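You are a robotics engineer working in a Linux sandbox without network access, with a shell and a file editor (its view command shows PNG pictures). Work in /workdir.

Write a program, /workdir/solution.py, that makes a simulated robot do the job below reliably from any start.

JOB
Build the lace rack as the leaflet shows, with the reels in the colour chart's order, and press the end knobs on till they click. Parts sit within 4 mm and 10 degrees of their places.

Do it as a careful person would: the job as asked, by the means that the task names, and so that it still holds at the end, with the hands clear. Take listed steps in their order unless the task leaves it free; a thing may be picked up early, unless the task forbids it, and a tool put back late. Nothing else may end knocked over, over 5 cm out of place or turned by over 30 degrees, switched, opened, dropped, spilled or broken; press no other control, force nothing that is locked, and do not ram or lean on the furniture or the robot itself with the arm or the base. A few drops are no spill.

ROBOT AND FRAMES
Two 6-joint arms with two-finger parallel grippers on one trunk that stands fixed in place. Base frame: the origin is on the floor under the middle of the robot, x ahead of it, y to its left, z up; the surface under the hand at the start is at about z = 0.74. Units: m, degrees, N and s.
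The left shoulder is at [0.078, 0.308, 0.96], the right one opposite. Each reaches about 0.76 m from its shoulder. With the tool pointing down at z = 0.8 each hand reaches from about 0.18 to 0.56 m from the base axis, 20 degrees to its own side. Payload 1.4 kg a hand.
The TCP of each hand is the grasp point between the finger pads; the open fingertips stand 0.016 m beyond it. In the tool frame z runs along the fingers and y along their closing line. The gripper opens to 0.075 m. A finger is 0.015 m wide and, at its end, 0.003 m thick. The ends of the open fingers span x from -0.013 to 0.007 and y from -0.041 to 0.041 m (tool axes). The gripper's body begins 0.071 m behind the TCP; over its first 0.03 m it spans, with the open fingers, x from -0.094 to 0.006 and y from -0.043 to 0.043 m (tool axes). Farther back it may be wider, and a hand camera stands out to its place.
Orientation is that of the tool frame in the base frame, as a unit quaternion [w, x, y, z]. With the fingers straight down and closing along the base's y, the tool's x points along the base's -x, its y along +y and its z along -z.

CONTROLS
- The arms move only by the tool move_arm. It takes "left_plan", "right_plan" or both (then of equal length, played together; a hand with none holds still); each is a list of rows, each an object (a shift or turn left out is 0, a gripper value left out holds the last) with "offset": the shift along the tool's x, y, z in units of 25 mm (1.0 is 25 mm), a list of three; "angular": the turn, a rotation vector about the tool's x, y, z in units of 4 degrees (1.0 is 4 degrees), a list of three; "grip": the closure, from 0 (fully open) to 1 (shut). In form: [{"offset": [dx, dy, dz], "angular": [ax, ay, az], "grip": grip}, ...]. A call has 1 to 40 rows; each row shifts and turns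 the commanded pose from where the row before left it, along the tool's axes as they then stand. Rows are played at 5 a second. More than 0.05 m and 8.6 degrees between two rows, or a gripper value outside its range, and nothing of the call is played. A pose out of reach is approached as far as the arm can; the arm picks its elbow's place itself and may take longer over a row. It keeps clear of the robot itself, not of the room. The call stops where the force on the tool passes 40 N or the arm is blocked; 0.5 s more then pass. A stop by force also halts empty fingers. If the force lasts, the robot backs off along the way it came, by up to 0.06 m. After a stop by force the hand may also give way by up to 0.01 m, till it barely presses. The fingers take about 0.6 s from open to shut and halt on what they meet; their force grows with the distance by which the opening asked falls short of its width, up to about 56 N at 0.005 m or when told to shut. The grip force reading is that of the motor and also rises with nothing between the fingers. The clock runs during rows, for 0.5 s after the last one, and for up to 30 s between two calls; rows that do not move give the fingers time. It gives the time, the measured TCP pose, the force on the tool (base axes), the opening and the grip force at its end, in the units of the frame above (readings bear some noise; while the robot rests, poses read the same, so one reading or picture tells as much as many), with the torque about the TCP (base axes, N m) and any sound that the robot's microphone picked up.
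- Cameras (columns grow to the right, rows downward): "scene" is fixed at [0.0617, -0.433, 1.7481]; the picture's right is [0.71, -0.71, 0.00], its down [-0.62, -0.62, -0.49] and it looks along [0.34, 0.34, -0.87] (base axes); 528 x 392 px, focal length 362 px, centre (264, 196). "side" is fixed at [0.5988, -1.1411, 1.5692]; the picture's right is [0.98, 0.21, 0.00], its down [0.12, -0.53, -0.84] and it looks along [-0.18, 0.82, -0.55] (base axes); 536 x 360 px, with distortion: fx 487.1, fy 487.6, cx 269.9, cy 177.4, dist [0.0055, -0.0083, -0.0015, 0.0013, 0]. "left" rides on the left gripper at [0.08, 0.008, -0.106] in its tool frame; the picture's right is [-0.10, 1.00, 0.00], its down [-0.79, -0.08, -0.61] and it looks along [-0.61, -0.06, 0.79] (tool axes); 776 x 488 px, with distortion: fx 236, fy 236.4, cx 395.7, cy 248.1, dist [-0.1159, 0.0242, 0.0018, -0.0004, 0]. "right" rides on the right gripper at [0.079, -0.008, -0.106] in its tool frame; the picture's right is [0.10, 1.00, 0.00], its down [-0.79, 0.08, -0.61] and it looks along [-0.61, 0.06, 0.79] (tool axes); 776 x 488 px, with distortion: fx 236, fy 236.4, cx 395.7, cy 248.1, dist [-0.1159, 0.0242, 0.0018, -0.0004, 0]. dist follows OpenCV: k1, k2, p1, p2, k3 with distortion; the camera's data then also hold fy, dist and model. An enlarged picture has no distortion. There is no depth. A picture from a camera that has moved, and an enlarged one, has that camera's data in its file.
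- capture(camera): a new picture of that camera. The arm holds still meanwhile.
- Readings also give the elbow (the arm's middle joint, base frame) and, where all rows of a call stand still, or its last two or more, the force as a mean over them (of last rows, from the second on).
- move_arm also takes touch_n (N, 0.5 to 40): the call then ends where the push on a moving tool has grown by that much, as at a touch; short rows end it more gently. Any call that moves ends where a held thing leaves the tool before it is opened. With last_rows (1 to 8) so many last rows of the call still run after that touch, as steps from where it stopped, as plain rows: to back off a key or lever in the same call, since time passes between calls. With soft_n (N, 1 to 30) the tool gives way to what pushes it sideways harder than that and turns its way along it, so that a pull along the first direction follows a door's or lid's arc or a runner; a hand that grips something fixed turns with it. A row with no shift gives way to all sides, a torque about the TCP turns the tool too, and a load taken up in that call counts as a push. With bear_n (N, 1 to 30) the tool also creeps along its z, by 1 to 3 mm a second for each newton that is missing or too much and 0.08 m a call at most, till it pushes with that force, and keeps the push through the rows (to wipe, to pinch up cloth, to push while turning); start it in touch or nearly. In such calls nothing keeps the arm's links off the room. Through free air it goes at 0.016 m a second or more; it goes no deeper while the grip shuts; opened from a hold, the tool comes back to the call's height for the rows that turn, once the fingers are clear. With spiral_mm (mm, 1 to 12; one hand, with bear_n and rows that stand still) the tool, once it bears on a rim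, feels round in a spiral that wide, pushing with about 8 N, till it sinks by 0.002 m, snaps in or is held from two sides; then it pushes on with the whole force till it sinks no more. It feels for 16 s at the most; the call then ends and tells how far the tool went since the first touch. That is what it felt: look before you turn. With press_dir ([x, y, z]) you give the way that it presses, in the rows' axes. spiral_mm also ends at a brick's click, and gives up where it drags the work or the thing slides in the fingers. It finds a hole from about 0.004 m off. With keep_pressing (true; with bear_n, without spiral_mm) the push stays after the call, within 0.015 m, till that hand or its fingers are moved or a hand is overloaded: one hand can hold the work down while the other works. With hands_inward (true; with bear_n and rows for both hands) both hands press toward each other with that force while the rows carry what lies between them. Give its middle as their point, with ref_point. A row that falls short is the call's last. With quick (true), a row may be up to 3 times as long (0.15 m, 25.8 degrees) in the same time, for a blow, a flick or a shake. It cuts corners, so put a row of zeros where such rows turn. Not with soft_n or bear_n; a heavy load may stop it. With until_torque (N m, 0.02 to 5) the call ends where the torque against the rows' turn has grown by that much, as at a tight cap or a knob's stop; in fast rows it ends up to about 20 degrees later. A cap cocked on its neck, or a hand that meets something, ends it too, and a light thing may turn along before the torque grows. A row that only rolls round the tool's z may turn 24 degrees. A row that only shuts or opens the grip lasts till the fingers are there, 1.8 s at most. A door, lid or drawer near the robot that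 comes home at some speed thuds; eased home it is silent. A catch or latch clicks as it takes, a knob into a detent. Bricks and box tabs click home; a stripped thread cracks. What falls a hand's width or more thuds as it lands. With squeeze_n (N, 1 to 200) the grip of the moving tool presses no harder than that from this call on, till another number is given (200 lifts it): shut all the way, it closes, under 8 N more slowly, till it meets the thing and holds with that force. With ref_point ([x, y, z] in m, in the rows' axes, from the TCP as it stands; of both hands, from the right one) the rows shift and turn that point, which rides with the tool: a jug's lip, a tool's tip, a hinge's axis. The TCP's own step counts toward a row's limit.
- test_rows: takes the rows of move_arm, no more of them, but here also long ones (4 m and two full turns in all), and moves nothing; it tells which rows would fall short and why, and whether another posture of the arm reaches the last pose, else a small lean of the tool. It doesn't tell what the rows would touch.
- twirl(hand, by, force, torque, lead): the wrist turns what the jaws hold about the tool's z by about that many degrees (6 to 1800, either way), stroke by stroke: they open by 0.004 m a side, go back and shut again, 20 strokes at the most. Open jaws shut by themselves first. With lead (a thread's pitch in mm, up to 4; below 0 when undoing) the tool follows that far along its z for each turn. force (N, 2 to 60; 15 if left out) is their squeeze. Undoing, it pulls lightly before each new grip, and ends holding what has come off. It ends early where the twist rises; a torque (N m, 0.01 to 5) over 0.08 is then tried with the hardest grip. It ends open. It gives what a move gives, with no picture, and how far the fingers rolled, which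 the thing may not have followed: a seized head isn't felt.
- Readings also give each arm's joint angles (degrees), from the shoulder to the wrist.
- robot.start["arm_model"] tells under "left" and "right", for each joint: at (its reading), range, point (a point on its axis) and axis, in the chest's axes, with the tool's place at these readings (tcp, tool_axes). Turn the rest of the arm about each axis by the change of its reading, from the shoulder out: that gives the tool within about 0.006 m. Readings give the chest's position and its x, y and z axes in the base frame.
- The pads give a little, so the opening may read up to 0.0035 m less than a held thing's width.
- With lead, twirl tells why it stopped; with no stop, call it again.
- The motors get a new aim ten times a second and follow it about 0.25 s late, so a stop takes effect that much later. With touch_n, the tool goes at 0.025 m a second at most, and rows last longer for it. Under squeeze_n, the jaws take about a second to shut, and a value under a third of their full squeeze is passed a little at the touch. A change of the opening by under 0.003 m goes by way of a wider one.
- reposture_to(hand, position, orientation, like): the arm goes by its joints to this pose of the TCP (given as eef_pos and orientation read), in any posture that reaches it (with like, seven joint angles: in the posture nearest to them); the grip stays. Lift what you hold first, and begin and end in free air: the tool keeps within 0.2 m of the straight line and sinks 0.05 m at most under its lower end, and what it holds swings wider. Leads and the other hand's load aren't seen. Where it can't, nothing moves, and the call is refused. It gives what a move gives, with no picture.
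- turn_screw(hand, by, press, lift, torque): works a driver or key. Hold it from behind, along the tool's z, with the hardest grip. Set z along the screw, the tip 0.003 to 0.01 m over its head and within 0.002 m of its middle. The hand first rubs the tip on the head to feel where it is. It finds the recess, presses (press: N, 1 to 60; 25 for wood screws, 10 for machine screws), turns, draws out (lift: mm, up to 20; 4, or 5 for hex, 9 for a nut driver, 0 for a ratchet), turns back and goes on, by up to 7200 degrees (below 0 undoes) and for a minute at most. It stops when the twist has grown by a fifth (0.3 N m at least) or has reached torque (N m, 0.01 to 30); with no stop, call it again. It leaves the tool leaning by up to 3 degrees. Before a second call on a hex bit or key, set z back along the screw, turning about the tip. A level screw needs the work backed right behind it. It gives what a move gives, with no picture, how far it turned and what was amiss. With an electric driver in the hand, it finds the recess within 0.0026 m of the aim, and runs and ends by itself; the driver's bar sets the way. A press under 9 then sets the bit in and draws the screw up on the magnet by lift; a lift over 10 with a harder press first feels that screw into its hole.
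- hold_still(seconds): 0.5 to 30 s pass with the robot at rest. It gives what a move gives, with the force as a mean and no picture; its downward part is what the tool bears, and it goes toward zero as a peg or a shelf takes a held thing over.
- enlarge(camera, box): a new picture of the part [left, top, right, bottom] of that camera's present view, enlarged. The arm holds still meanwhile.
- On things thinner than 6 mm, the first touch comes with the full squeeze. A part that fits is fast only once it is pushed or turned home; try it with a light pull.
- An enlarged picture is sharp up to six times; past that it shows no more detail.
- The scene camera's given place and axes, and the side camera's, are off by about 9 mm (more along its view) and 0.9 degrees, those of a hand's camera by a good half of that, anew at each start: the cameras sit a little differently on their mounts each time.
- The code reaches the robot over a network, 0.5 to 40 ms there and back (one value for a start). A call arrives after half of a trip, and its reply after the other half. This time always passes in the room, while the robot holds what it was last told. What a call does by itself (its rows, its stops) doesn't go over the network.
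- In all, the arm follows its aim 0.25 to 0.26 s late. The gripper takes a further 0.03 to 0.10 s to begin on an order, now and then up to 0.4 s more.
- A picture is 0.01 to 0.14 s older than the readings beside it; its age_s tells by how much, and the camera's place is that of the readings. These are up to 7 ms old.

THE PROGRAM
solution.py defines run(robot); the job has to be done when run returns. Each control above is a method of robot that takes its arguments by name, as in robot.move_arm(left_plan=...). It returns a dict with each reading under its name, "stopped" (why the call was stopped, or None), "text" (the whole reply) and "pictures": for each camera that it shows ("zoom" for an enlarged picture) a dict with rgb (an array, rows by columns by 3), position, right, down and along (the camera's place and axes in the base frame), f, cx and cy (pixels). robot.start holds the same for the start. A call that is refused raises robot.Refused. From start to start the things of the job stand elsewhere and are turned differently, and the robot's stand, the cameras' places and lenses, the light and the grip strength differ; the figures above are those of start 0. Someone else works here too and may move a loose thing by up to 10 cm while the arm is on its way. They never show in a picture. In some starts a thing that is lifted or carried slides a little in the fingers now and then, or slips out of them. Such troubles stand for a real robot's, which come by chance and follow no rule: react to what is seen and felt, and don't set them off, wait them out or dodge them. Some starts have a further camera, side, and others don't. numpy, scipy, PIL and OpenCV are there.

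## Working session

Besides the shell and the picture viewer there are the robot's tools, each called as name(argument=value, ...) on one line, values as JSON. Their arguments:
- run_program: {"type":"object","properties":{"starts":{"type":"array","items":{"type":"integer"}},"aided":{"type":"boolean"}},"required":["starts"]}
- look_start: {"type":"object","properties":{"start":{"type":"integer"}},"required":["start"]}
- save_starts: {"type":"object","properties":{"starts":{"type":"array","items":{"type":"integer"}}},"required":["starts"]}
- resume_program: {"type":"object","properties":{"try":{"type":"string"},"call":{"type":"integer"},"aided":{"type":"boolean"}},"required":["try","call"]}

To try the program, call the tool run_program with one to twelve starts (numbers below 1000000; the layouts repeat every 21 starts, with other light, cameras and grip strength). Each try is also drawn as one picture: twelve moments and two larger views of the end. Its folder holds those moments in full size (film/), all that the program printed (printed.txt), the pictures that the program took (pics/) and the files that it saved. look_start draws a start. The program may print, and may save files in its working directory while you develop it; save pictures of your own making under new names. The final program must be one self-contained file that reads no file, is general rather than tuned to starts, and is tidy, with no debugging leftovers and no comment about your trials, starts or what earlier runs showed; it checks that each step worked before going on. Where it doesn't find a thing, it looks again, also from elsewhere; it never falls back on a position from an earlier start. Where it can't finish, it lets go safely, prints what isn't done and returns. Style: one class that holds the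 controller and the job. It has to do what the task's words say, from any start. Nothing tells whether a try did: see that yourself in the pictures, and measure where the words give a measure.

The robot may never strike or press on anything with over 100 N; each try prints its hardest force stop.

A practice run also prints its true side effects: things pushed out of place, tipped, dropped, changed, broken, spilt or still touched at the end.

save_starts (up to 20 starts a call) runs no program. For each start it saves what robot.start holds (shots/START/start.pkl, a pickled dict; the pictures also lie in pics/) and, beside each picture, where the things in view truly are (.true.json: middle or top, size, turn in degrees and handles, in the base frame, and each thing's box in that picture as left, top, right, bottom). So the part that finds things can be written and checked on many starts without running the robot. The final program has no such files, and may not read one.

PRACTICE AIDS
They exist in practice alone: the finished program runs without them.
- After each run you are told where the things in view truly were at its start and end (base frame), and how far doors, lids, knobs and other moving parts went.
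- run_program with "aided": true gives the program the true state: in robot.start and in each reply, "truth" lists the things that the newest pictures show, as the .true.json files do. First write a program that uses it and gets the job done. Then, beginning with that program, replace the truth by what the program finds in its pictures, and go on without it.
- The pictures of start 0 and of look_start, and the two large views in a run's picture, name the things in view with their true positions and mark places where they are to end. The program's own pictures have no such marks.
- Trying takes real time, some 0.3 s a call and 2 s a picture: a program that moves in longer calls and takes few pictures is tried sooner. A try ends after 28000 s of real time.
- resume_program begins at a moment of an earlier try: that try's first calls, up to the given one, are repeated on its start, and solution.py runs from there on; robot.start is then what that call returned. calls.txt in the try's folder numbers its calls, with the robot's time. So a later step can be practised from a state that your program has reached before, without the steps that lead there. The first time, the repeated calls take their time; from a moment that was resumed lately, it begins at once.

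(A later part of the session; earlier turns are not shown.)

run_program(starts=[130,138,132,135,131,126,133,134,136,137,127,128], aided=true)

```text
start 130: the program ran to its end; ended at 1070 s after 739 calls; force stops 0; side effects: none; picture: runs/022_start130/film.png
truly, at the start (base frame, m): rack base middle [0.404, 0.132, 0.757], turned 85.0 degrees; stepped upright middle [0.496, 0.577, 0.824], turned -71.0 degrees; brass rod middle [0.453, 0.407, 0.764], turned -8.0 degrees; lace reel middle [0.533, -0.175, 0.776], turned 90.0 degrees; lace reel middle [0.531, -0.285, 0.776], turned 90.0 degrees; lace reel middle [0.353, -0.172, 0.776], turned 90.0 degrees; lace reel middle [0.351, -0.282, 0.776], turned 90.0 degrees; brass rod middle [0.509, 0.399, 0.764], turned 172.0 degrees; lace reel middle [0.352, -0.227, 0.776], turned 90.0 degrees; lace reel middle [0.443, -0.118, 0.776], turned 90.0 degrees; lace reel middle [0.442, -0.228, 0.776], turned 90.0 degrees; lace reel middle [0.441, -0.283, 0.776], turned 90.0 degrees; brass rod middle [0.562, 0.392, 0.764], turned -8.0 degrees; lace reel middle [0.353, -0.117, 0.776], turned 90.0 degrees; lace reel middle [0.532, -0.23, 0.776], turned 90.0 degrees; lace reel middle [0.443, -0.173, 0.776], turned 90.0 degrees
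truly, at the end (base frame, m): rack base middle [0.373, 0.071, 0.757], turned -93.0 degrees; stepped upright middle [0.375, 0.118, 0.836], turned -93.0 degrees; brass rod middle [0.299, 0.089, 0.818], turned 167.0 degrees; lace reel middle [0.299, 0.096, 0.817], turned 89.0 degrees; lace reel middle [0.298, 0.078, 0.817], turned 88.0 degrees; lace reel middle [0.298, 0.06, 0.816], turned 89.0 degrees; lace reel middle [0.296, 0.042, 0.815], turned 86.0 degrees; brass rod middle [0.373, 0.085, 0.853], turned 167.0 degrees; lace reel middle [0.373, 0.093, 0.852], turned 2.0 degrees; lace reel middle [0.373, 0.075, 0.852], turned 2.0 degrees; lace reel middle [0.372, 0.057, 0.851], turned 88.0 degrees; lace reel middle [0.371, 0.039, 0.85], turned 2.0 degrees; brass rod middle [0.448, 0.082, 0.888], turned 167.0 degrees; lace reel middle [0.449, 0.089, 0.887], turned 1.0 degrees; lace reel middle [0.448, 0.071, 0.887], turned 1.0 degrees; lace reel middle [0.447, 0.053, 0.886], turned 1.0 degrees
the low rod: the low rod is not home
The lace rack is built.

start 138: the program ran to its end; ended at 1038 s after 728 calls; force stops 0; side effects: none; picture: runs/022_start138/film.png
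truly, at the start (base frame, m): rack base middle [0.537, 0.052, 0.757], turned 5.0 degrees; stepped upright middle [0.488, 0.554, 0.824], turned -70.0 degrees; brass rod middle [0.583, 0.363, 0.764], turned 8.0 degrees; lace reel middle [0.575, -0.213, 0.776], turned 90.0 degrees; lace reel middle [0.612, -0.317, 0.776], turned 90.0 degrees; lace reel middle [0.405, -0.274, 0.776], turned 90.0 degrees; lace reel middle [0.443, -0.378, 0.776], turned 90.0 degrees; brass rod middle [0.639, 0.371, 0.764], turned -172.0 degrees; lace reel middle [0.424, -0.326, 0.776], turned 90.0 degrees; lace reel middle [0.472, -0.192, 0.776], turned 90.0 degrees; lace reel middle [0.509, -0.296, 0.776], turned 90.0 degrees; lace reel middle [0.527, -0.347, 0.776], turned 90.0 degrees; brass rod middle [0.692, 0.378, 0.764], turned 8.0 degrees; lace reel middle [0.387, -0.223, 0.776], turned 90.0 degrees; lace reel middle [0.593, -0.265, 0.776], turned 90.0 degrees; lace reel middle [0.49, -0.244, 0.776], turned 90.0 degrees
truly, at the end (base frame, m): rack base middle [0.406, 0.009, 0.757], turned -102.0 degrees; stepped upright middle [0.415, 0.055, 0.836], turned -102.0 degrees; brass rod middle [0.336, 0.038, 0.818], turned -2.0 degrees; lace reel middle [0.338, 0.046, 0.818], turned 80.0 degrees; lace reel middle [0.334, 0.028, 0.817], turned 164.0 degrees; lace reel middle [0.33, 0.011, 0.816], turned 77.0 degrees; lace reel middle [0.327, -0.007, 0.815], turned 79.0 degrees; brass rod middle [0.409, 0.023, 0.853], turned 165.0 degrees; lace reel middle [0.41, 0.03, 0.853], turned -7.0 degrees; lace reel middle [0.406, 0.013, 0.852], turned -5.0 degrees; lace reel middle [0.403, -0.005, 0.851], turned 79.0 degrees; lace reel middle [0.399, -0.022, 0.85], turned 79.0 degrees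; brass rod middle [0.482, 0.007, 0.888], turned 158.0 degrees; lace reel middle [0.484, 0.015, 0.887], turned -8.0 degrees; lace reel middle [0.48, -0.003, 0.887], turned -8.0 degrees; lace reel middle [0.477, -0.02, 0.886], turned -8.0 degrees
The lace rack is built.

start 132: the program ran to its end; ended at 1010 s after 733 calls; force stops 0; side effects: none; picture: runs/022_start132/film.png
truly, at the start (base frame, m): rack base middle [0.412, 0.119, 0.757], turned -180.0 degrees; stepped upright middle [0.46, 0.601, 0.824], turned -110.0 degrees; brass rod middle [0.524, 0.391, 0.764], turned -5.0 degrees; lace reel middle [0.572, -0.184, 0.776], turned 90.0 degrees; lace reel middle [0.54, -0.289, 0.776], turned 90.0 degrees; lace reel middle [0.399, -0.131, 0.776], turned 90.0 degrees; lace reel middle [0.367, -0.236, 0.776], turned 90.0 degrees; brass rod middle [0.58, 0.386, 0.764], turned 175.0 degrees; lace reel middle [0.383, -0.184, 0.776], turned 90.0 degrees; lace reel middle [0.501, -0.105, 0.776], turned 90.0 degrees; lace reel middle [0.469, -0.21, 0.776], turned 90.0 degrees; lace reel middle [0.453, -0.263, 0.776], turned 90.0 degrees; brass rod middle [0.634, 0.382, 0.764], turned -5.0 degrees; lace reel middle [0.415, -0.079, 0.776], turned 90.0 degrees; lace reel middle [0.556, -0.236, 0.776], turned 90.0 degrees; lace reel middle [0.485, -0.157, 0.776], turned 90.0 degrees
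truly, at the end (base frame, m): rack base middle [0.36, 0.088, 0.757], turned -97.0 degrees; stepped upright middle [0.366, 0.134, 0.836], turned -97.0 degrees; brass rod middle [0.287, 0.111, 0.818], turned 163.0 degrees; lace reel middle [0.288, 0.119, 0.817], turned 83.0 degrees; lace reel middle [0.286, 0.101, 0.817], turned 85.0 degrees; lace reel middle [0.284, 0.083, 0.816], turned 82.0 degrees; lace reel middle [0.281, 0.065, 0.815], turned 81.0 degrees; brass rod middle [0.362, 0.102, 0.853], turned 170.0 degrees; lace reel middle [0.362, 0.109, 0.852], turned -3.0 degrees; lace reel middle [0.36, 0.091, 0.852], turned 81.0 degrees; lace reel middle [0.358, 0.073, 0.851], turned -3.0 degrees; lace reel middle [0.356, 0.056, 0.85], turned 80.0 degrees; brass rod middle [0.436, 0.092, 0.888], turned 162.0 degrees; lace reel middle [0.437, 0.099, 0.887], turned -3.0 degrees; lace reel middle [0.434, 0.082, 0.887], turned -3.0 degrees; lace reel middle [0.432, 0.064, 0.886], turned -3.0 degrees
The lace rack is built.

start 135: the program ran to its end; ended at 432 s after 339 calls; force stops 0; side effects: none; picture: runs/022_start135/film.png
truly, at the start (base frame, m): rack base middle [0.38, -0.097, 0.757], turned -117.0 degrees; stepped upright middle [0.454, 0.384, 0.824], turned -91.0 degrees; brass rod middle [0.251, 0.201, 0.764], turned 25.0 degrees; lace reel middle [0.488, -0.388, 0.776], turned 90.0 degrees; lace reel middle [0.463, -0.495, 0.776], turned 90.0 degrees; lace reel middle [0.312, -0.348, 0.776], turned 90.0 degrees; lace reel middle [0.288, -0.455, 0.776], turned 90.0 degrees; brass rod middle [0.302, 0.225, 0.764], turned -155.0 degrees; lace reel middle [0.3, -0.401, 0.776], turned 90.0 degrees; lace reel middle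 [0.412, -0.314, 0.776], turned 90.0 degrees; lace reel middle [0.388, -0.421, 0.776], turned 90.0 degrees; lace reel middle [0.375, -0.475, 0.776], turned 90.0 degrees; brass rod middle [0.35, 0.247, 0.764], turned 25.0 degrees; lace reel middle [0.324, -0.294, 0.776], turned 90.0 degrees; lace reel middle [0.475, -0.441, 0.776], turned 90.0 degrees; lace reel middle [0.4, -0.368, 0.776], turned 90.0 degrees
truly, at the end (base frame, m): rack base middle [0.418, -0.016, 0.757], turned -107.0 degrees; stepped upright middle [0.432, 0.029, 0.836], turned -107.0 degrees; brass rod middle [0.35, 0.02, 0.819], turned -18.0 degrees; lace reel middle [0.488, -0.388, 0.776], turned 90.0 degrees; lace reel middle [0.463, -0.495, 0.776], turned 90.0 degrees; lace reel middle [0.312, -0.348, 0.776], turned 90.0 degrees; lace reel middle [0.288, -0.455, 0.776], turned 90.0 degrees; brass rod middle [0.423, -0.002, 0.854], turned -17.0 degrees; lace reel middle [0.3, -0.401, 0.776], turned 90.0 degrees; lace reel middle [0.412, -0.314, 0.776], turned 90.0 degrees; lace reel middle [0.388, -0.421, 0.776], turned 90.0 degrees; lace reel middle [0.375, -0.475, 0.776], turned 90.0 degrees; brass rod middle [0.525, 0.082, 0.765], turned -27.0 degrees; lace reel middle [0.324, -0.294, 0.776], turned 90.0 degrees; lace reel middle [0.475, -0.441, 0.776], turned 90.0 degrees; lace reel middle [0.4, -0.368, 0.776], turned 90.0 degrees
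the high rod: the head of the high rod does not show
the high rod: the head of the high rod does not show
the high rod: the head of the high rod does not show
the high rod: the head of the high rod does not show
the high rod: the head of the high rod does not show
the high rod: the head of the high rod does not show
Not done: the high rod, the red reel, the orange reel, the yellow reel, the green reel, the teal reel, the blue reel, the purple reel, the pink reel, the black reel, the white reel, the brown reel, the grey reel, the first knob, checking the first knob, the second knob, checking the second knob, the third knob, checking the third knob, setting the upright straight

start 131: the program ran to its end; ended at 1286 s after 887 calls; force stops 0; side effects: none; picture: runs/022_start131/film.png
truly, at the start (base frame, m): rack base middle [0.46, 0.096, 0.757], turned 83.0 degrees; stepped upright middle [0.54, 0.531, 0.824], turned -91.0 degrees; brass rod middle [0.521, 0.301, 0.764], turned 2.0 degrees; lace reel middle [0.608, -0.249, 0.776], turned 0.0 degrees; lace reel middle [0.585, -0.356, 0.776], turned 0.0 degrees; lace reel middle [0.433, -0.211, 0.776], turned 0.0 degrees; lace reel middle [0.409, -0.318, 0.776], turned 0.0 degrees; brass rod middle [0.577, 0.303, 0.764], turned -178.0 degrees; lace reel middle [0.421, -0.265, 0.776], turned 0.0 degrees; lace reel middle [0.532, -0.176, 0.776], turned 0.0 degrees; lace reel middle [0.509, -0.284, 0.776], turned 0.0 degrees; lace reel middle [0.497, -0.337, 0.776], turned 0.0 degrees; brass rod middle [0.631, 0.305, 0.764], turned 2.0 degrees; lace reel middle [0.444, -0.157, 0.776], turned 0.0 degrees; lace reel middle [0.597, -0.303, 0.776], turned 0.0 degrees; lace reel middle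 [0.52, -0.23, 0.776], turned 0.0 degrees
truly, at the end (base frame, m): rack base middle [0.373, 0.066, 0.757], turned -104.0 degrees; stepped upright middle [0.385, 0.109, 0.837], turned -104.0 degrees; brass rod middle [0.45, 0.061, 0.888], turned 4.0 degrees; lace reel middle [0.306, 0.104, 0.817], turned 157.0 degrees; lace reel middle [0.302, 0.087, 0.815], turned 75.0 degrees; lace reel middle [0.297, 0.069, 0.814], turned 73.0 degrees; lace reel middle [0.293, 0.052, 0.812], turned 75.0 degrees; brass rod middle [0.376, 0.077, 0.853], turned 148.0 degrees; lace reel middle [0.377, 0.083, 0.852], turned -5.0 degrees; lace reel middle [0.373, 0.065, 0.85], turned 75.0 degrees; lace reel middle [0.369, 0.048, 0.849], turned 74.0 degrees; lace reel middle [0.363, 0.023, 0.846], turned 75.0 degrees; brass rod middle [0.304, 0.096, 0.818], turned 148.0 degrees; lace reel middle [0.451, 0.065, 0.887], turned -7.0 degrees; lace reel middle [0.447, 0.048, 0.886], turned 3.0 degrees; lace reel middle [0.443, 0.03, 0.884], turned -2.0 degrees
the low rod: the low rod lies the other way round
the low rod: the low rod is not home
the middle rod: the middle rod lies the other way round
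the high rod: the high rod lies the other way round
the high rod: the high rod does not go into its hole
the second knob: the head of the middle rod does not show
the second knob: the head of the middle rod does not show
the second knob: the head of the middle rod does not show
the second knob: the head of the middle rod does not show
the second knob: the head of the middle rod does not show
the second knob: the second knob is not where it was
Not done: the second knob, checking the second knob, the third knob, checking the third knob, setting the upright straight

start 126: the program ran to its end; ended at 895 s after 642 calls; force stops 0; side effects: none; picture: runs/022_start126/film.png
truly, at the start (base frame, m): rack base middle [0.478, 0.057, 0.757], turned 29.0 degrees; stepped upright middle [0.452, 0.457, 0.824], turned -93.0 degrees; brass rod middle [0.445, 0.3, 0.764], turned 7.0 degrees; lace reel middle [0.572, -0.269, 0.776], turned 90.0 degrees; lace reel middle [0.573, -0.379, 0.776], turned 90.0 degrees; lace reel middle [0.392, -0.27, 0.776], turned 90.0 degrees; lace reel middle [0.393, -0.38, 0.776], turned 90.0 degrees; brass rod middle [0.501, 0.307, 0.764], turned -173.0 degrees; lace reel middle [0.392, -0.325, 0.776], turned 90.0 degrees; lace reel middle [0.482, -0.214, 0.776], turned 90.0 degrees; lace reel middle [0.482, -0.324, 0.776], turned 90.0 degrees; lace reel middle [0.483, -0.379, 0.776], turned 90.0 degrees; brass rod middle [0.554, 0.314, 0.764], turned 7.0 degrees; lace reel middle [0.392, -0.215, 0.776], turned 90.0 degrees; lace reel middle [0.572, -0.324, 0.776], turned 90.0 degrees; lace reel middle [0.482, -0.269, 0.776], turned 90.0 degrees
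truly, at the end (base frame, m): rack base middle [0.399, 0.044, 0.757], turned -90.0 degrees; stepped upright middle [0.398, 0.088, 0.837], turned -90.0 degrees; brass rod middle [0.323, 0.055, 0.818], turned 162.0 degrees; lace reel middle [0.323, 0.064, 0.817], turned 93.0 degrees; lace reel middle [0.323, 0.046, 0.815], turned 145.0 degrees; lace reel middle [0.323, 0.028, 0.814], turned 91.0 degrees; lace reel middle [0.323, 0.009, 0.812], turned 92.0 degrees; brass rod middle [0.399, 0.054, 0.853], turned 162.0 degrees; lace reel middle [0.399, 0.062, 0.852], turned 9.0 degrees; lace reel middle [0.399, 0.044, 0.85], turned 15.0 degrees; lace reel middle [0.399, 0.026, 0.849], turned 92.0 degrees; lace reel middle [0.399, 0.008, 0.847], turned 24.0 degrees; brass rod middle [0.474, 0.053, 0.888], turned 19.0 degrees; lace reel middle [0.474, 0.062, 0.887], turned 9.0 degrees; lace reel middle [0.474, 0.044, 0.885], turned 89.0 degrees; lace reel middle [0.474, 0.025, 0.884], turned 9.0 degrees
the third knob: the third knob is not where it was
the third knob: the left hand cannot get at the third knob
the third knob: the left hand cannot get at the third knob
the third knob: the left hand cannot get at the third knob
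the third knob: the left hand cannot get at the third knob
the third knob: the left hand cannot get at the third knob
Not done: the third knob, checking the third knob, setting the upright straight

start 133: the program ran to its end; ended at 1666 s after 1221 calls; force stops 0; side effects: none; picture: runs/022_start133/film.png
truly, at the start (base frame, m): rack base middle [0.358, -0.05, 0.757], turned 178.0 degrees; stepped upright middle [0.475, 0.382, 0.824], turned -84.0 degrees; brass rod middle [0.349, 0.17, 0.764], turned -3.0 degrees; lace reel middle [0.483, -0.321, 0.776], turned 90.0 degrees; lace reel middle [0.498, -0.43, 0.776], turned 90.0 degrees; lace reel middle [0.305, -0.346, 0.776], turned 90.0 degrees; lace reel middle [0.32, -0.455, 0.776], turned 90.0 degrees; brass rod middle [0.405, 0.167, 0.764], turned 177.0 degrees; lace reel middle [0.313, -0.401, 0.776], turned 90.0 degrees; lace reel middle [0.386, -0.279, 0.776], turned 90.0 degrees; lace reel middle [0.402, -0.388, 0.776], turned 90.0 degrees; lace reel middle [0.409, -0.442, 0.776], turned 90.0 degrees; brass rod middle [0.459, 0.165, 0.764], turned -3.0 degrees; lace reel middle [0.297, -0.292, 0.776], turned 90.0 degrees; lace reel middle [0.491, -0.376, 0.776], turned 90.0 degrees; lace reel middle [0.394, -0.334, 0.776], turned 90.0 degrees
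truly, at the end (base frame, m): rack base middle [0.423, -0.028, 0.757], turned -101.0 degrees; stepped upright middle [0.431, 0.015, 0.837], turned -101.0 degrees; brass rod middle [0.352, -0.002, 0.818], turned 8.0 degrees; lace reel middle [0.353, 0.005, 0.817], turned 80.0 degrees; lace reel middle [0.35, -0.012, 0.815], turned 79.0 degrees; lace reel middle [0.347, -0.03, 0.814], turned -2.0 degrees; lace reel middle [0.344, -0.048, 0.812], turned 80.0 degrees; brass rod middle [0.425, -0.018, 0.853], turned 151.0 degrees; lace reel middle [0.427, -0.01, 0.852], turned -2.0 degrees; lace reel middle [0.423, -0.028, 0.85], turned -2.0 degrees; lace reel middle [0.419, -0.045, 0.849], turned -2.0 degrees; lace reel middle [0.416, -0.063, 0.847], turned 80.0 degrees; brass rod middle [0.5, -0.022, 0.889], turned 7.0 degrees; lace reel middle [0.499, -0.025, 0.887], turned -2.0 degrees; lace reel middle [0.496, -0.042, 0.885], turned -2.0 degrees; lace reel middle [0.493, -0.06, 0.884], turned -2.0 degrees
the upright: the arm stopped: stopped in row 6 (left hand): the arm was blocked; the commanded pose is now the measured one
the upright: the arm stopped: stopped in row 3 (left hand): the arm was blocked; the commanded pose is now the measured one
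the first knob: the first knob is not where it was
the third knob: the third knob does not snap on
the third knob: the third knob does not snap on
the third knob: the third knob does not snap on
the third knob: the third knob does not snap on
the third knob: the third knob does not snap on
the third knob: the third knob does not snap on
Not done: the third knob, checking the third knob, setting the upright straight

start 134: the program ran to its end; ended at 1265 s after 923 calls; force stops 0; side effects: none; picture: runs/022_start134/film.png
truly, at the start (base frame, m): rack base middle [0.507, 0.049, 0.757], turned -17.0 degrees; stepped upright middle [0.473, 0.441, 0.824], turned -105.0 degrees; brass rod middle [0.444, 0.28, 0.764], turned 6.0 degrees; lace reel middle [0.48, -0.268, 0.776], turned 90.0 degrees; lace reel middle [0.485, -0.378, 0.776], turned 90.0 degrees; lace reel middle [0.301, -0.276, 0.776], turned 90.0 degrees; lace reel middle [0.305, -0.386, 0.776], turned 90.0 degrees; brass rod middle [0.5, 0.286, 0.764], turned -173.0 degrees; lace reel middle [0.303, -0.331, 0.776], turned 90.0 degrees; lace reel middle [0.388, -0.217, 0.776], turned 90.0 degrees; lace reel middle [0.393, -0.327, 0.776], turned 90.0 degrees; lace reel middle [0.395, -0.382, 0.776], turned 90.0 degrees; brass rod middle [0.554, 0.292, 0.764], turned 6.0 degrees; lace reel middle [0.298, -0.221, 0.776], turned 90.0 degrees; lace reel middle [0.483, -0.323, 0.776], turned 90.0 degrees; lace reel middle [0.39, -0.272, 0.776], turned 90.0 degrees
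truly, at the end (base frame, m): rack base middle [0.413, -0.01, 0.757], turned -102.0 degrees; stepped upright middle [0.423, 0.036, 0.836], turned -102.0 degrees; brass rod middle [0.343, 0.02, 0.818], turned 157.0 degrees; lace reel middle [0.345, 0.027, 0.818], turned 81.0 degrees; lace reel middle [0.341, 0.01, 0.817], turned 80.0 degrees; lace reel middle [0.337, -0.008, 0.816], turned 80.0 degrees; lace reel middle [0.333, -0.025, 0.815], turned 80.0 degrees; brass rod middle [0.416, 0.004, 0.853], turned 158.0 degrees; lace reel middle [0.417, 0.011, 0.852], turned -8.0 degrees; lace reel middle [0.413, -0.006, 0.852], turned 77.0 degrees; lace reel middle [0.41, -0.024, 0.851], turned 77.0 degrees; lace reel middle [0.406, -0.042, 0.85], turned -8.0 degrees; brass rod middle [0.489, -0.012, 0.888], turned -2.0 degrees; lace reel middle [0.491, -0.004, 0.888], turned -7.0 degrees; lace reel middle [0.487, -0.022, 0.887], turned -7.0 degrees; lace reel middle [0.483, -0.04, 0.886], turned -7.0 degrees
the yellow reel: the yellow reel does not go on its rod
the yellow reel: the yellow reel does not go on its rod
the yellow reel: the yellow reel does not go on its rod
The lace rack is built.

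start 136: the program ran to its end; ended at 288 s after 192 calls; force stops 0; side effects: none; picture: runs/022_start136/film.png
truly, at the start (base frame, m): rack base middle [0.515, -0.062, 0.757], turned 175.0 degrees; stepped upright middle [0.407, 0.402, 0.824], turned -53.0 degrees; brass rod middle [0.492, 0.178, 0.764], turned -9.0 degrees; lace reel middle [0.511, -0.302, 0.776], turned 0.0 degrees; lace reel middle [0.515, -0.412, 0.776], turned 0.0 degrees; lace reel middle [0.331, -0.308, 0.776], turned 0.0 degrees; lace reel middle [0.335, -0.418, 0.776], turned 0.0 degrees; brass rod middle [0.548, 0.169, 0.764], turned 171.0 degrees; lace reel middle [0.333, -0.363, 0.776], turned 0.0 degrees; lace reel middle [0.419, -0.25, 0.776], turned 0.0 degrees; lace reel middle [0.423, -0.36, 0.776], turned 0.0 degrees; lace reel middle [0.425, -0.415, 0.776], turned 0.0 degrees; brass rod middle [0.601, 0.161, 0.764], turned -9.0 degrees; lace reel middle [0.329, -0.254, 0.776], turned 0.0 degrees; lace reel middle [0.513, -0.357, 0.776], turned 0.0 degrees; lace reel middle [0.421, -0.305, 0.776], turned 0.0 degrees
truly, at the end (base frame, m): rack base middle [0.416, -0.019, 0.757], turned -110.0 degrees; stepped upright middle [0.432, 0.026, 0.836], turned -110.0 degrees; brass rod middle [0.349, 0.02, 0.819], turned -20.0 degrees; lace reel middle [0.511, -0.302, 0.776], turned 0.0 degrees; lace reel middle [0.515, -0.412, 0.776], turned 0.0 degrees; lace reel middle [0.331, -0.308, 0.776], turned 0.0 degrees; lace reel middle [0.335, -0.418, 0.776], turned 0.0 degrees; brass rod middle [0.42, -0.005, 0.854], turned 160.0 degrees; lace reel middle [0.333, -0.363, 0.776], turned 0.0 degrees; lace reel middle [0.419, -0.25, 0.776], turned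 0.0 degrees; lace reel middle [0.423, -0.36, 0.776], turned 0.0 degrees; lace reel middle [0.425, -0.415, 0.776], turned 0.0 degrees; brass rod middle [0.599, 0.161, 0.764], turned -9.0 degrees; lace reel middle [0.329, -0.254, 0.776], turned 0.0 degrees; lace reel middle [0.513, -0.357, 0.776], turned 0.0 degrees; lace reel middle [0.421, -0.305, 0.776], turned 0.0 degrees
the high rod: the high rod is not where it was
the high rod: the left hand cannot get at the high rod
the high rod: the left hand cannot get at the high rod
the high rod: the left hand cannot get at the high rod
the high rod: the left hand cannot get at the high rod
the high rod: the left hand cannot get at the high rod
Not done: the high rod, the red reel, the orange reel, the yellow reel, the green reel, the teal reel, the blue reel, the purple reel, the pink reel, the black reel, the white reel, the brown reel, the grey reel, the first knob, checking the first knob, the second knob, checking the second knob, the third knob, checking the third knob, setting the upright straight

start 137: the program ran to its end; ended at 866 s after 614 calls; force stops 6, the hardest at 47 N; side effects: none; picture: runs/022_start137/film.png
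truly, at the start (base frame, m): rack base middle [0.388, 0.07, 0.757], turned 110.0 degrees; stepped upright middle [0.36, 0.482, 0.824], turned -123.0 degrees; brass rod middle [0.397, 0.328, 0.764], turned 0.0 degrees; lace reel middle [0.443, -0.244, 0.776], turned 90.0 degrees; lace reel middle [0.446, -0.354, 0.776], turned 90.0 degrees; lace reel middle [0.263, -0.249, 0.776], turned 90.0 degrees; lace reel middle [0.266, -0.359, 0.776], turned 90.0 degrees; brass rod middle [0.453, 0.328, 0.764], turned -180.0 degrees; lace reel middle [0.265, -0.304, 0.776], turned 90.0 degrees; lace reel middle [0.351, -0.192, 0.776], turned 90.0 degrees; lace reel middle [0.355, -0.302, 0.776], turned 90.0 degrees; lace reel middle [0.356, -0.357, 0.776], turned 90.0 degrees; brass rod middle [0.507, 0.327, 0.764], turned 0.0 degrees; lace reel middle [0.261, -0.194, 0.776], turned 90.0 degrees; lace reel middle [0.445, -0.299, 0.776], turned 90.0 degrees; lace reel middle [0.353, -0.247, 0.776], turned 90.0 degrees
truly, at the end (base frame, m): rack base middle [0.385, 0.012, 0.757], turned -109.0 degrees; stepped upright middle [0.4, 0.054, 0.837], turned -109.0 degrees; brass rod middle [0.318, 0.049, 0.818], turned -1.0 degrees; lace reel middle [0.321, 0.056, 0.817], turned 72.0 degrees; lace reel middle [0.315, 0.039, 0.815], turned 72.0 degrees; lace reel middle [0.309, 0.022, 0.814], turned -10.0 degrees; lace reel middle [0.303, 0.005, 0.812], turned -10.0 degrees; brass rod middle [0.389, 0.022, 0.853], turned 142.0 degrees; lace reel middle [0.392, 0.03, 0.852], turned -14.0 degrees; lace reel middle [0.385, 0.012, 0.85], turned -11.0 degrees; lace reel middle [0.379, -0.008, 0.848], turned -11.0 degrees; lace reel middle [0.371, -0.03, 0.846], turned 69.0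 degrees; brass rod middle [0.459, -0.004, 0.888], turned -1.0 degrees; lace reel middle [0.462, 0.004, 0.887], turned -16.0 degrees; lace reel middle [0.456, -0.013, 0.885], turned -11.0 degrees; lace reel middle [0.45, -0.031, 0.884], turned -11.0 degrees
the second knob: the arm stopped: stopped in row 1 (left hand): the force on the tool passed its limit at 45 N (the readings are from after the stop); the commanded pose is now the measured one
the second knob: the arm stopped: stopped in row 21 (left hand): the force on the tool passed its limit at 40 N (the readings are from after the stop); the commanded pose is now the measured one
the second knob: the arm stopped: stopped in row 24 (left hand): the force on the tool passed its limit at 47 N (the readings are from after the stop); the commanded pose is now the measured one
the second knob: the arm stopped: stopped in row 1 (left hand): the force on the tool passed its limit at 42 N (the readings are from after the stop); the commanded pose is now the measured one
the second knob: the arm stopped: stopped in row 21 (left hand): the force on the tool passed its limit at 40 N (the readings are from after the stop); the commanded pose is now the measured one
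the second knob: the arm stopped: stopped in row 1 (left hand): the force on the tool passed its limit at 45 N (the readings are from after the stop); the commanded pose is now the measured one
Not done: the second knob, checking the second knob, the third knob, checking the third knob, setting the upright straight

start 127: the program ran to its end; ended at 955 s after 697 calls; force stops 0; side effects: none; picture: runs/022_start127/film.png
truly, at the start (base frame, m): rack base middle [0.427, 0.104, 0.757], turned -108.0 degrees; stepped upright middle [0.501, 0.532, 0.824], turned -99.0 degrees; brass rod middle [0.31, 0.331, 0.764], turned 28.0 degrees; lace reel middle [0.549, -0.217, 0.776], turned 0.0 degrees; lace reel middle [0.503, -0.318, 0.776], turned 0.0 degrees; lace reel middle [0.384, -0.143, 0.776], turned 0.0 degrees; lace reel middle [0.339, -0.244, 0.776], turned 0.0 degrees; brass rod middle [0.36, 0.357, 0.764], turned -152.0 degrees; lace reel middle [0.362, -0.194, 0.776], turned 0.0 degrees; lace reel middle [0.489, -0.13, 0.776], turned 0.0 degrees; lace reel middle [0.444, -0.231, 0.776], turned 0.0 degrees; lace reel middle [0.421, -0.281, 0.776], turned 0.0 degrees; brass rod middle [0.407, 0.382, 0.764], turned 28.0 degrees; lace reel middle [0.407, -0.093, 0.776], turned 0.0 degrees; lace reel middle [0.526, -0.268, 0.776], turned 0.0 degrees; lace reel middle [0.466, -0.18, 0.776], turned 0.0 degrees
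truly, at the end (base frame, m): rack base middle [0.378, 0.071, 0.757], turned -94.0 degrees; stepped upright middle [0.381, 0.118, 0.836], turned -94.0 degrees; brass rod middle [0.304, 0.091, 0.818], turned 6.0 degrees; lace reel middle [0.304, 0.098, 0.817], turned 88.0 degrees; lace reel middle [0.303, 0.08, 0.817], turned 88.0 degrees; lace reel middle [0.302, 0.062, 0.816], turned 88.0 degrees; lace reel middle [0.3, 0.044, 0.815], turned 0.0 degrees; brass rod middle [0.378, 0.085, 0.853], turned 166.0 degrees; lace reel middle [0.379, 0.093, 0.852], turned 0.0 degrees; lace reel middle [0.378, 0.075, 0.852], turned 1.0 degrees; lace reel middle [0.376, 0.057, 0.851], turned 0.0 degrees; lace reel middle [0.375, 0.039, 0.85], turned 86.0 degrees; brass rod middle [0.453, 0.08, 0.888], turned 6.0 degrees; lace reel middle [0.454, 0.088, 0.887], turned 0.0 degrees; lace reel middle [0.452, 0.07, 0.887], turned 0.0 degrees; lace reel middle [0.451, 0.052, 0.886], turned 0.0 degrees
The lace rack is built.

start 128: the program ran to its end; ended at 484 s after 352 calls; force stops 0; side effects: none; picture: runs/022_start128/film.png
truly, at the start (base frame, m): rack base middle [0.442, -0.061, 0.757], turned 1.0 degrees; stepped upright middle [0.424, 0.374, 0.824], turned -91.0 degrees; brass rod middle [0.404, 0.247, 0.764], turned 0.0 degrees; lace reel middle [0.433, -0.322, 0.776], turned 90.0 degrees; lace reel middle [0.422, -0.431, 0.776], turned 90.0 degrees; lace reel middle [0.254, -0.304, 0.776], turned 90.0 degrees; lace reel middle [0.243, -0.414, 0.776], turned 90.0 degrees; brass rod middle [0.46, 0.247, 0.764], turned -179.0 degrees; lace reel middle [0.249, -0.359, 0.776], turned 90.0 degrees; lace reel middle [0.349, -0.258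, 0.776], turned 90.0 degrees; lace reel middle [0.338, -0.368, 0.776], turned 90.0 degrees; lace reel middle [0.333, -0.422, 0.776], turned 90.0 degrees; brass rod middle [0.514, 0.248, 0.764], turned 0.0 degrees; lace reel middle [0.259, -0.249, 0.776], turned 90.0 degrees; lace reel middle [0.428, -0.377, 0.776], turned 90.0 degrees; lace reel middle [0.343, -0.313, 0.776], turned 90.0 degrees
truly, at the end (base frame, m): rack base middle [0.405, -0.023, 0.757], turned -105.0 degrees; stepped upright middle [0.417, 0.022, 0.836], turned -105.0 degrees; brass rod middle [0.51, 0.079, 0.765], turned -55.0 degrees; lace reel middle [0.433, -0.322, 0.776], turned 90.0 degrees; lace reel middle [0.422, -0.431, 0.776], turned 90.0 degrees; lace reel middle [0.254, -0.304, 0.776], turned 90.0 degrees; lace reel middle [0.243, -0.414, 0.776], turned 90.0 degrees; brass rod middle [0.409, -0.008, 0.854], turned 165.0 degrees; lace reel middle [0.249, -0.359, 0.776], turned 90.0 degrees; lace reel middle [0.349, -0.258, 0.776], turned 90.0 degrees; lace reel middle [0.338, -0.368, 0.776], turned 90.0 degrees; lace reel middle [0.333, -0.422, 0.776], turned 90.0 degrees; brass rod middle [0.335, 0.01, 0.819], turned -15.0 degrees; lace reel middle [0.259, -0.249, 0.776], turned 90.0 degrees; lace reel middle [0.428, -0.377, 0.776], turned 90.0 degrees; lace reel middle [0.343, -0.313, 0.776], turned 90.0 degrees
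the low rod: the low rod lies the other way round
the middle rod: the middle rod lies the other way round
the high rod: the high rod lies the other way round
the high rod: the high rod does not go into its hole
the high rod: the head of the high rod does not show
the high rod: the head of the high rod does not show
the high rod: the head of the high rod does not show
the high rod: the head of the high rod does not show
Not done: the high rod, the red reel, the orange reel, the yellow reel, the green reel, the teal reel, the blue reel, the purple reel, the pink reel, the black reel, the white reel, the brown reel, the grey reel, the first knob, checking the first knob, the second knob, checking the second knob, the third knob, checking the third knob, setting the upright straight
```

```bash
cd /workdir/runs; for s in 135 128 131; do echo "=== $s"; grep -E "TROUBLE|MISSED|UNSEEN|SHIFTED|BAD|NO SNAP|WRONG|RESYNC|ASTRAY|knob to|knob at|lean|>>|CRASH|STEP" 022_start$s/trace.txt | cut -c1-200 | head -70; done
```

```text
=== 135
    0   0 STEP finding the parts
   37  30 STEP the upright
   78  39 knob to [365. 150.] 1.3811
  160  96 STEP the low rod
  183 115   SHIFTED low rod left
  190 121 MISSED HOLE
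  193 124   SHIFTED upright base
  199 132 MISSED HOLE
  202 135   SHIFTED upright base
  226 160 STEP the middle rod
  231 163   SHIFTED middle rod rod tray
  253 187 MISSED HOLE
  256 192   SHIFTED middle rod left
  263 199 MISSED HOLE
  269 207   SHIFTED middle rod left
  271 209   SHIFTED middle rod left
  299 237 STEP the high rod
  324 261 MISSED HOLE
  336 275 MISSED HOLE
  339 280   SHIFTED high rod left
  342 283   SHIFTED high rod left
  344 285   SHIFTED high rod left
  354 297   >> ['heard: thud']
  357 300 UNSEEN HEAD high rod
  357 301 TROUBLE the head of the high rod does not show
  368 304 STEP the high rod
  374 308 UNSEEN HEAD high rod
  374 309 TROUBLE the head of the high rod does not show
  381 311 STEP the high rod
  387 315 UNSEEN HEAD high rod
  387 316 TROUBLE the head of the high rod does not show
  394 318 STEP the high rod
  400 322 UNSEEN HEAD high rod
  400 323 TROUBLE the head of the high rod does not show
  406 325 STEP the high rod
  413 329 UNSEEN HEAD high rod
  413 330 TROUBLE the head of the high rod does not show
  419 332 STEP the high rod
  426 336 UNSEEN HEAD high rod
  426 337 TROUBLE the head of the high rod does not show
=== 128
    0   0 STEP finding the parts
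   38  30 STEP the upright
  145  80 STEP the low rod
  150  83 TROUBLE the low rod lies the other way round
  161  87 STEP the low rod
  185 108   SHIFTED low rod left
  204 125 STEP the middle rod
  213 128 TROUBLE the middle rod lies the other way round
  223 131 STEP the middle rod
  266 171 STEP the high rod
  275 174 TROUBLE the high rod lies the other way round
  285 177 STEP the high rod
  310 199 MISSED HOLE
  313 204   SHIFTED high rod left
  321 212 MISSED HOLE
  324 217   SHIFTED high rod left
  326 220   SHIFTED high rod left
  329 225   SHIFTED high rod left
  336 232 MISSED HOLE
  348 246 MISSED HOLE
  351 251   SHIFTED high rod left
  360 260 MISSED HOLE
  363 261 TROUBLE the high rod does not go into its hole
  380 270 STEP the high rod
  399 285   SHIFTED high rod left
  406 292 MISSED HOLE
  415 303 MISSED HOLE
  418 308   SHIFTED high rod left
  421 311   SHIFTED high rod left
  423 313   SHIFTED high rod left
  432 324   >> ['heard: thud']
  436 327 UNSEEN HEAD high rod
  436 328 TROUBLE the head of the high rod does not show
  446 331 STEP the high rod
  452 335 UNSEEN HEAD high rod
  452 336 TROUBLE the head of the high rod does not show
  458 338 STEP the high rod
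  465 342 UNSEEN HEAD high rod
  465 343 TROUBLE the head of the high rod does not show
  471 345 STEP the high rod
  477 349 UNSEEN HEAD high rod
  477 350 TROUBLE the head of the high rod does not show
=== 131
    0   0 STEP finding the parts
   38  30 STEP the upright
  190 100 STEP the low rod
  196 103 TROUBLE the low rod lies the other way round
  208 107 STEP the low rod
  228 122   SHIFTED low rod left
  252 144 TROUBLE the low rod is not home
  264 147 STEP the low rod
  280 161 STEP the middle rod
  289 164 TROUBLE the middle rod lies the other way round
  295 166 STEP the middle rod
  314 181   SHIFTED middle rod left
  338 202 STEP the high rod
  346 205 TROUBLE the high rod lies the other way round
  357 208 STEP the high rod
  379 227   SHIFTED high rod left
  388 236   SHIFTED high rod left
  388 236 MISSED HOLE
  398 247 MISSED HOLE
  401 252   SHIFTED high rod left
  407 258 MISSED HOLE
  410 263   SHIFTED high rod left
  418 270 MISSED HOLE
  427 281 MISSED HOLE
  430 286   SHIFTED high rod left
  437 292 MISSED HOLE
  440 293 TROUBLE the high rod does not go into its hole
  458 302 STEP the high rod
  480 321   SHIFTED high rod left
  489 329 MISSED HOLE
  492 334   SHIFTED high rod left
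  494 337   SHIFTED high rod left
  499 341 MISSED HOLE
  502 346   SHIFTED high rod left
  509 353 MISSED HOLE
  515 361   SHIFTED high rod left
  540 384 STEP the red reel
  580 414 STEP the orange reel
  602 427   SHIFTED orange right
  612 437 STEP the yellow reel
  637 458 STEP the green reel
  655 469   SHIFTED green right
  664 479 STEP the teal reel
  702 509 STEP the blue reel
  731 534 STEP the purple reel
  749 545   SHIFTED purple right
  760 556 STEP the pink reel
  779 567   SHIFTED pink right
  780 571   SHIFTED pink right
  787 577   SHIFTED teal middle rod
  787 577 STEP the black reel
  822 610 STEP the white reel
  850 631 STEP the brown reel
  877 656 STEP the grey reel
  904 677 STEP the first knob
  926 690 knob to [265. -45.] 1.2331
  974 720   SHIFTED first knob right
  982 726   >> ['heard: snap']
  987 729 STEP checking the first knob
  998 737   SHIFTED green low rod
  998 737 knob at [ 99.7 -75.3  65. ] [66.3 -0.   0.1]
  998 737 STEP the second knob
 1019 748 knob to [265. -45.] 1.0414
 1063 769 UNSEEN HEAD middle rod
 1063 770 TROUBLE the head of the middle rod does not show
 1086 780 STEP the second knob
 1110 794 UNSEEN HEAD middle rod
 1110 795 TROUBLE the head of the middle rod does not show
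 1133 805 STEP the second knob
 1157 819 UNSEEN HEAD middle rod
```

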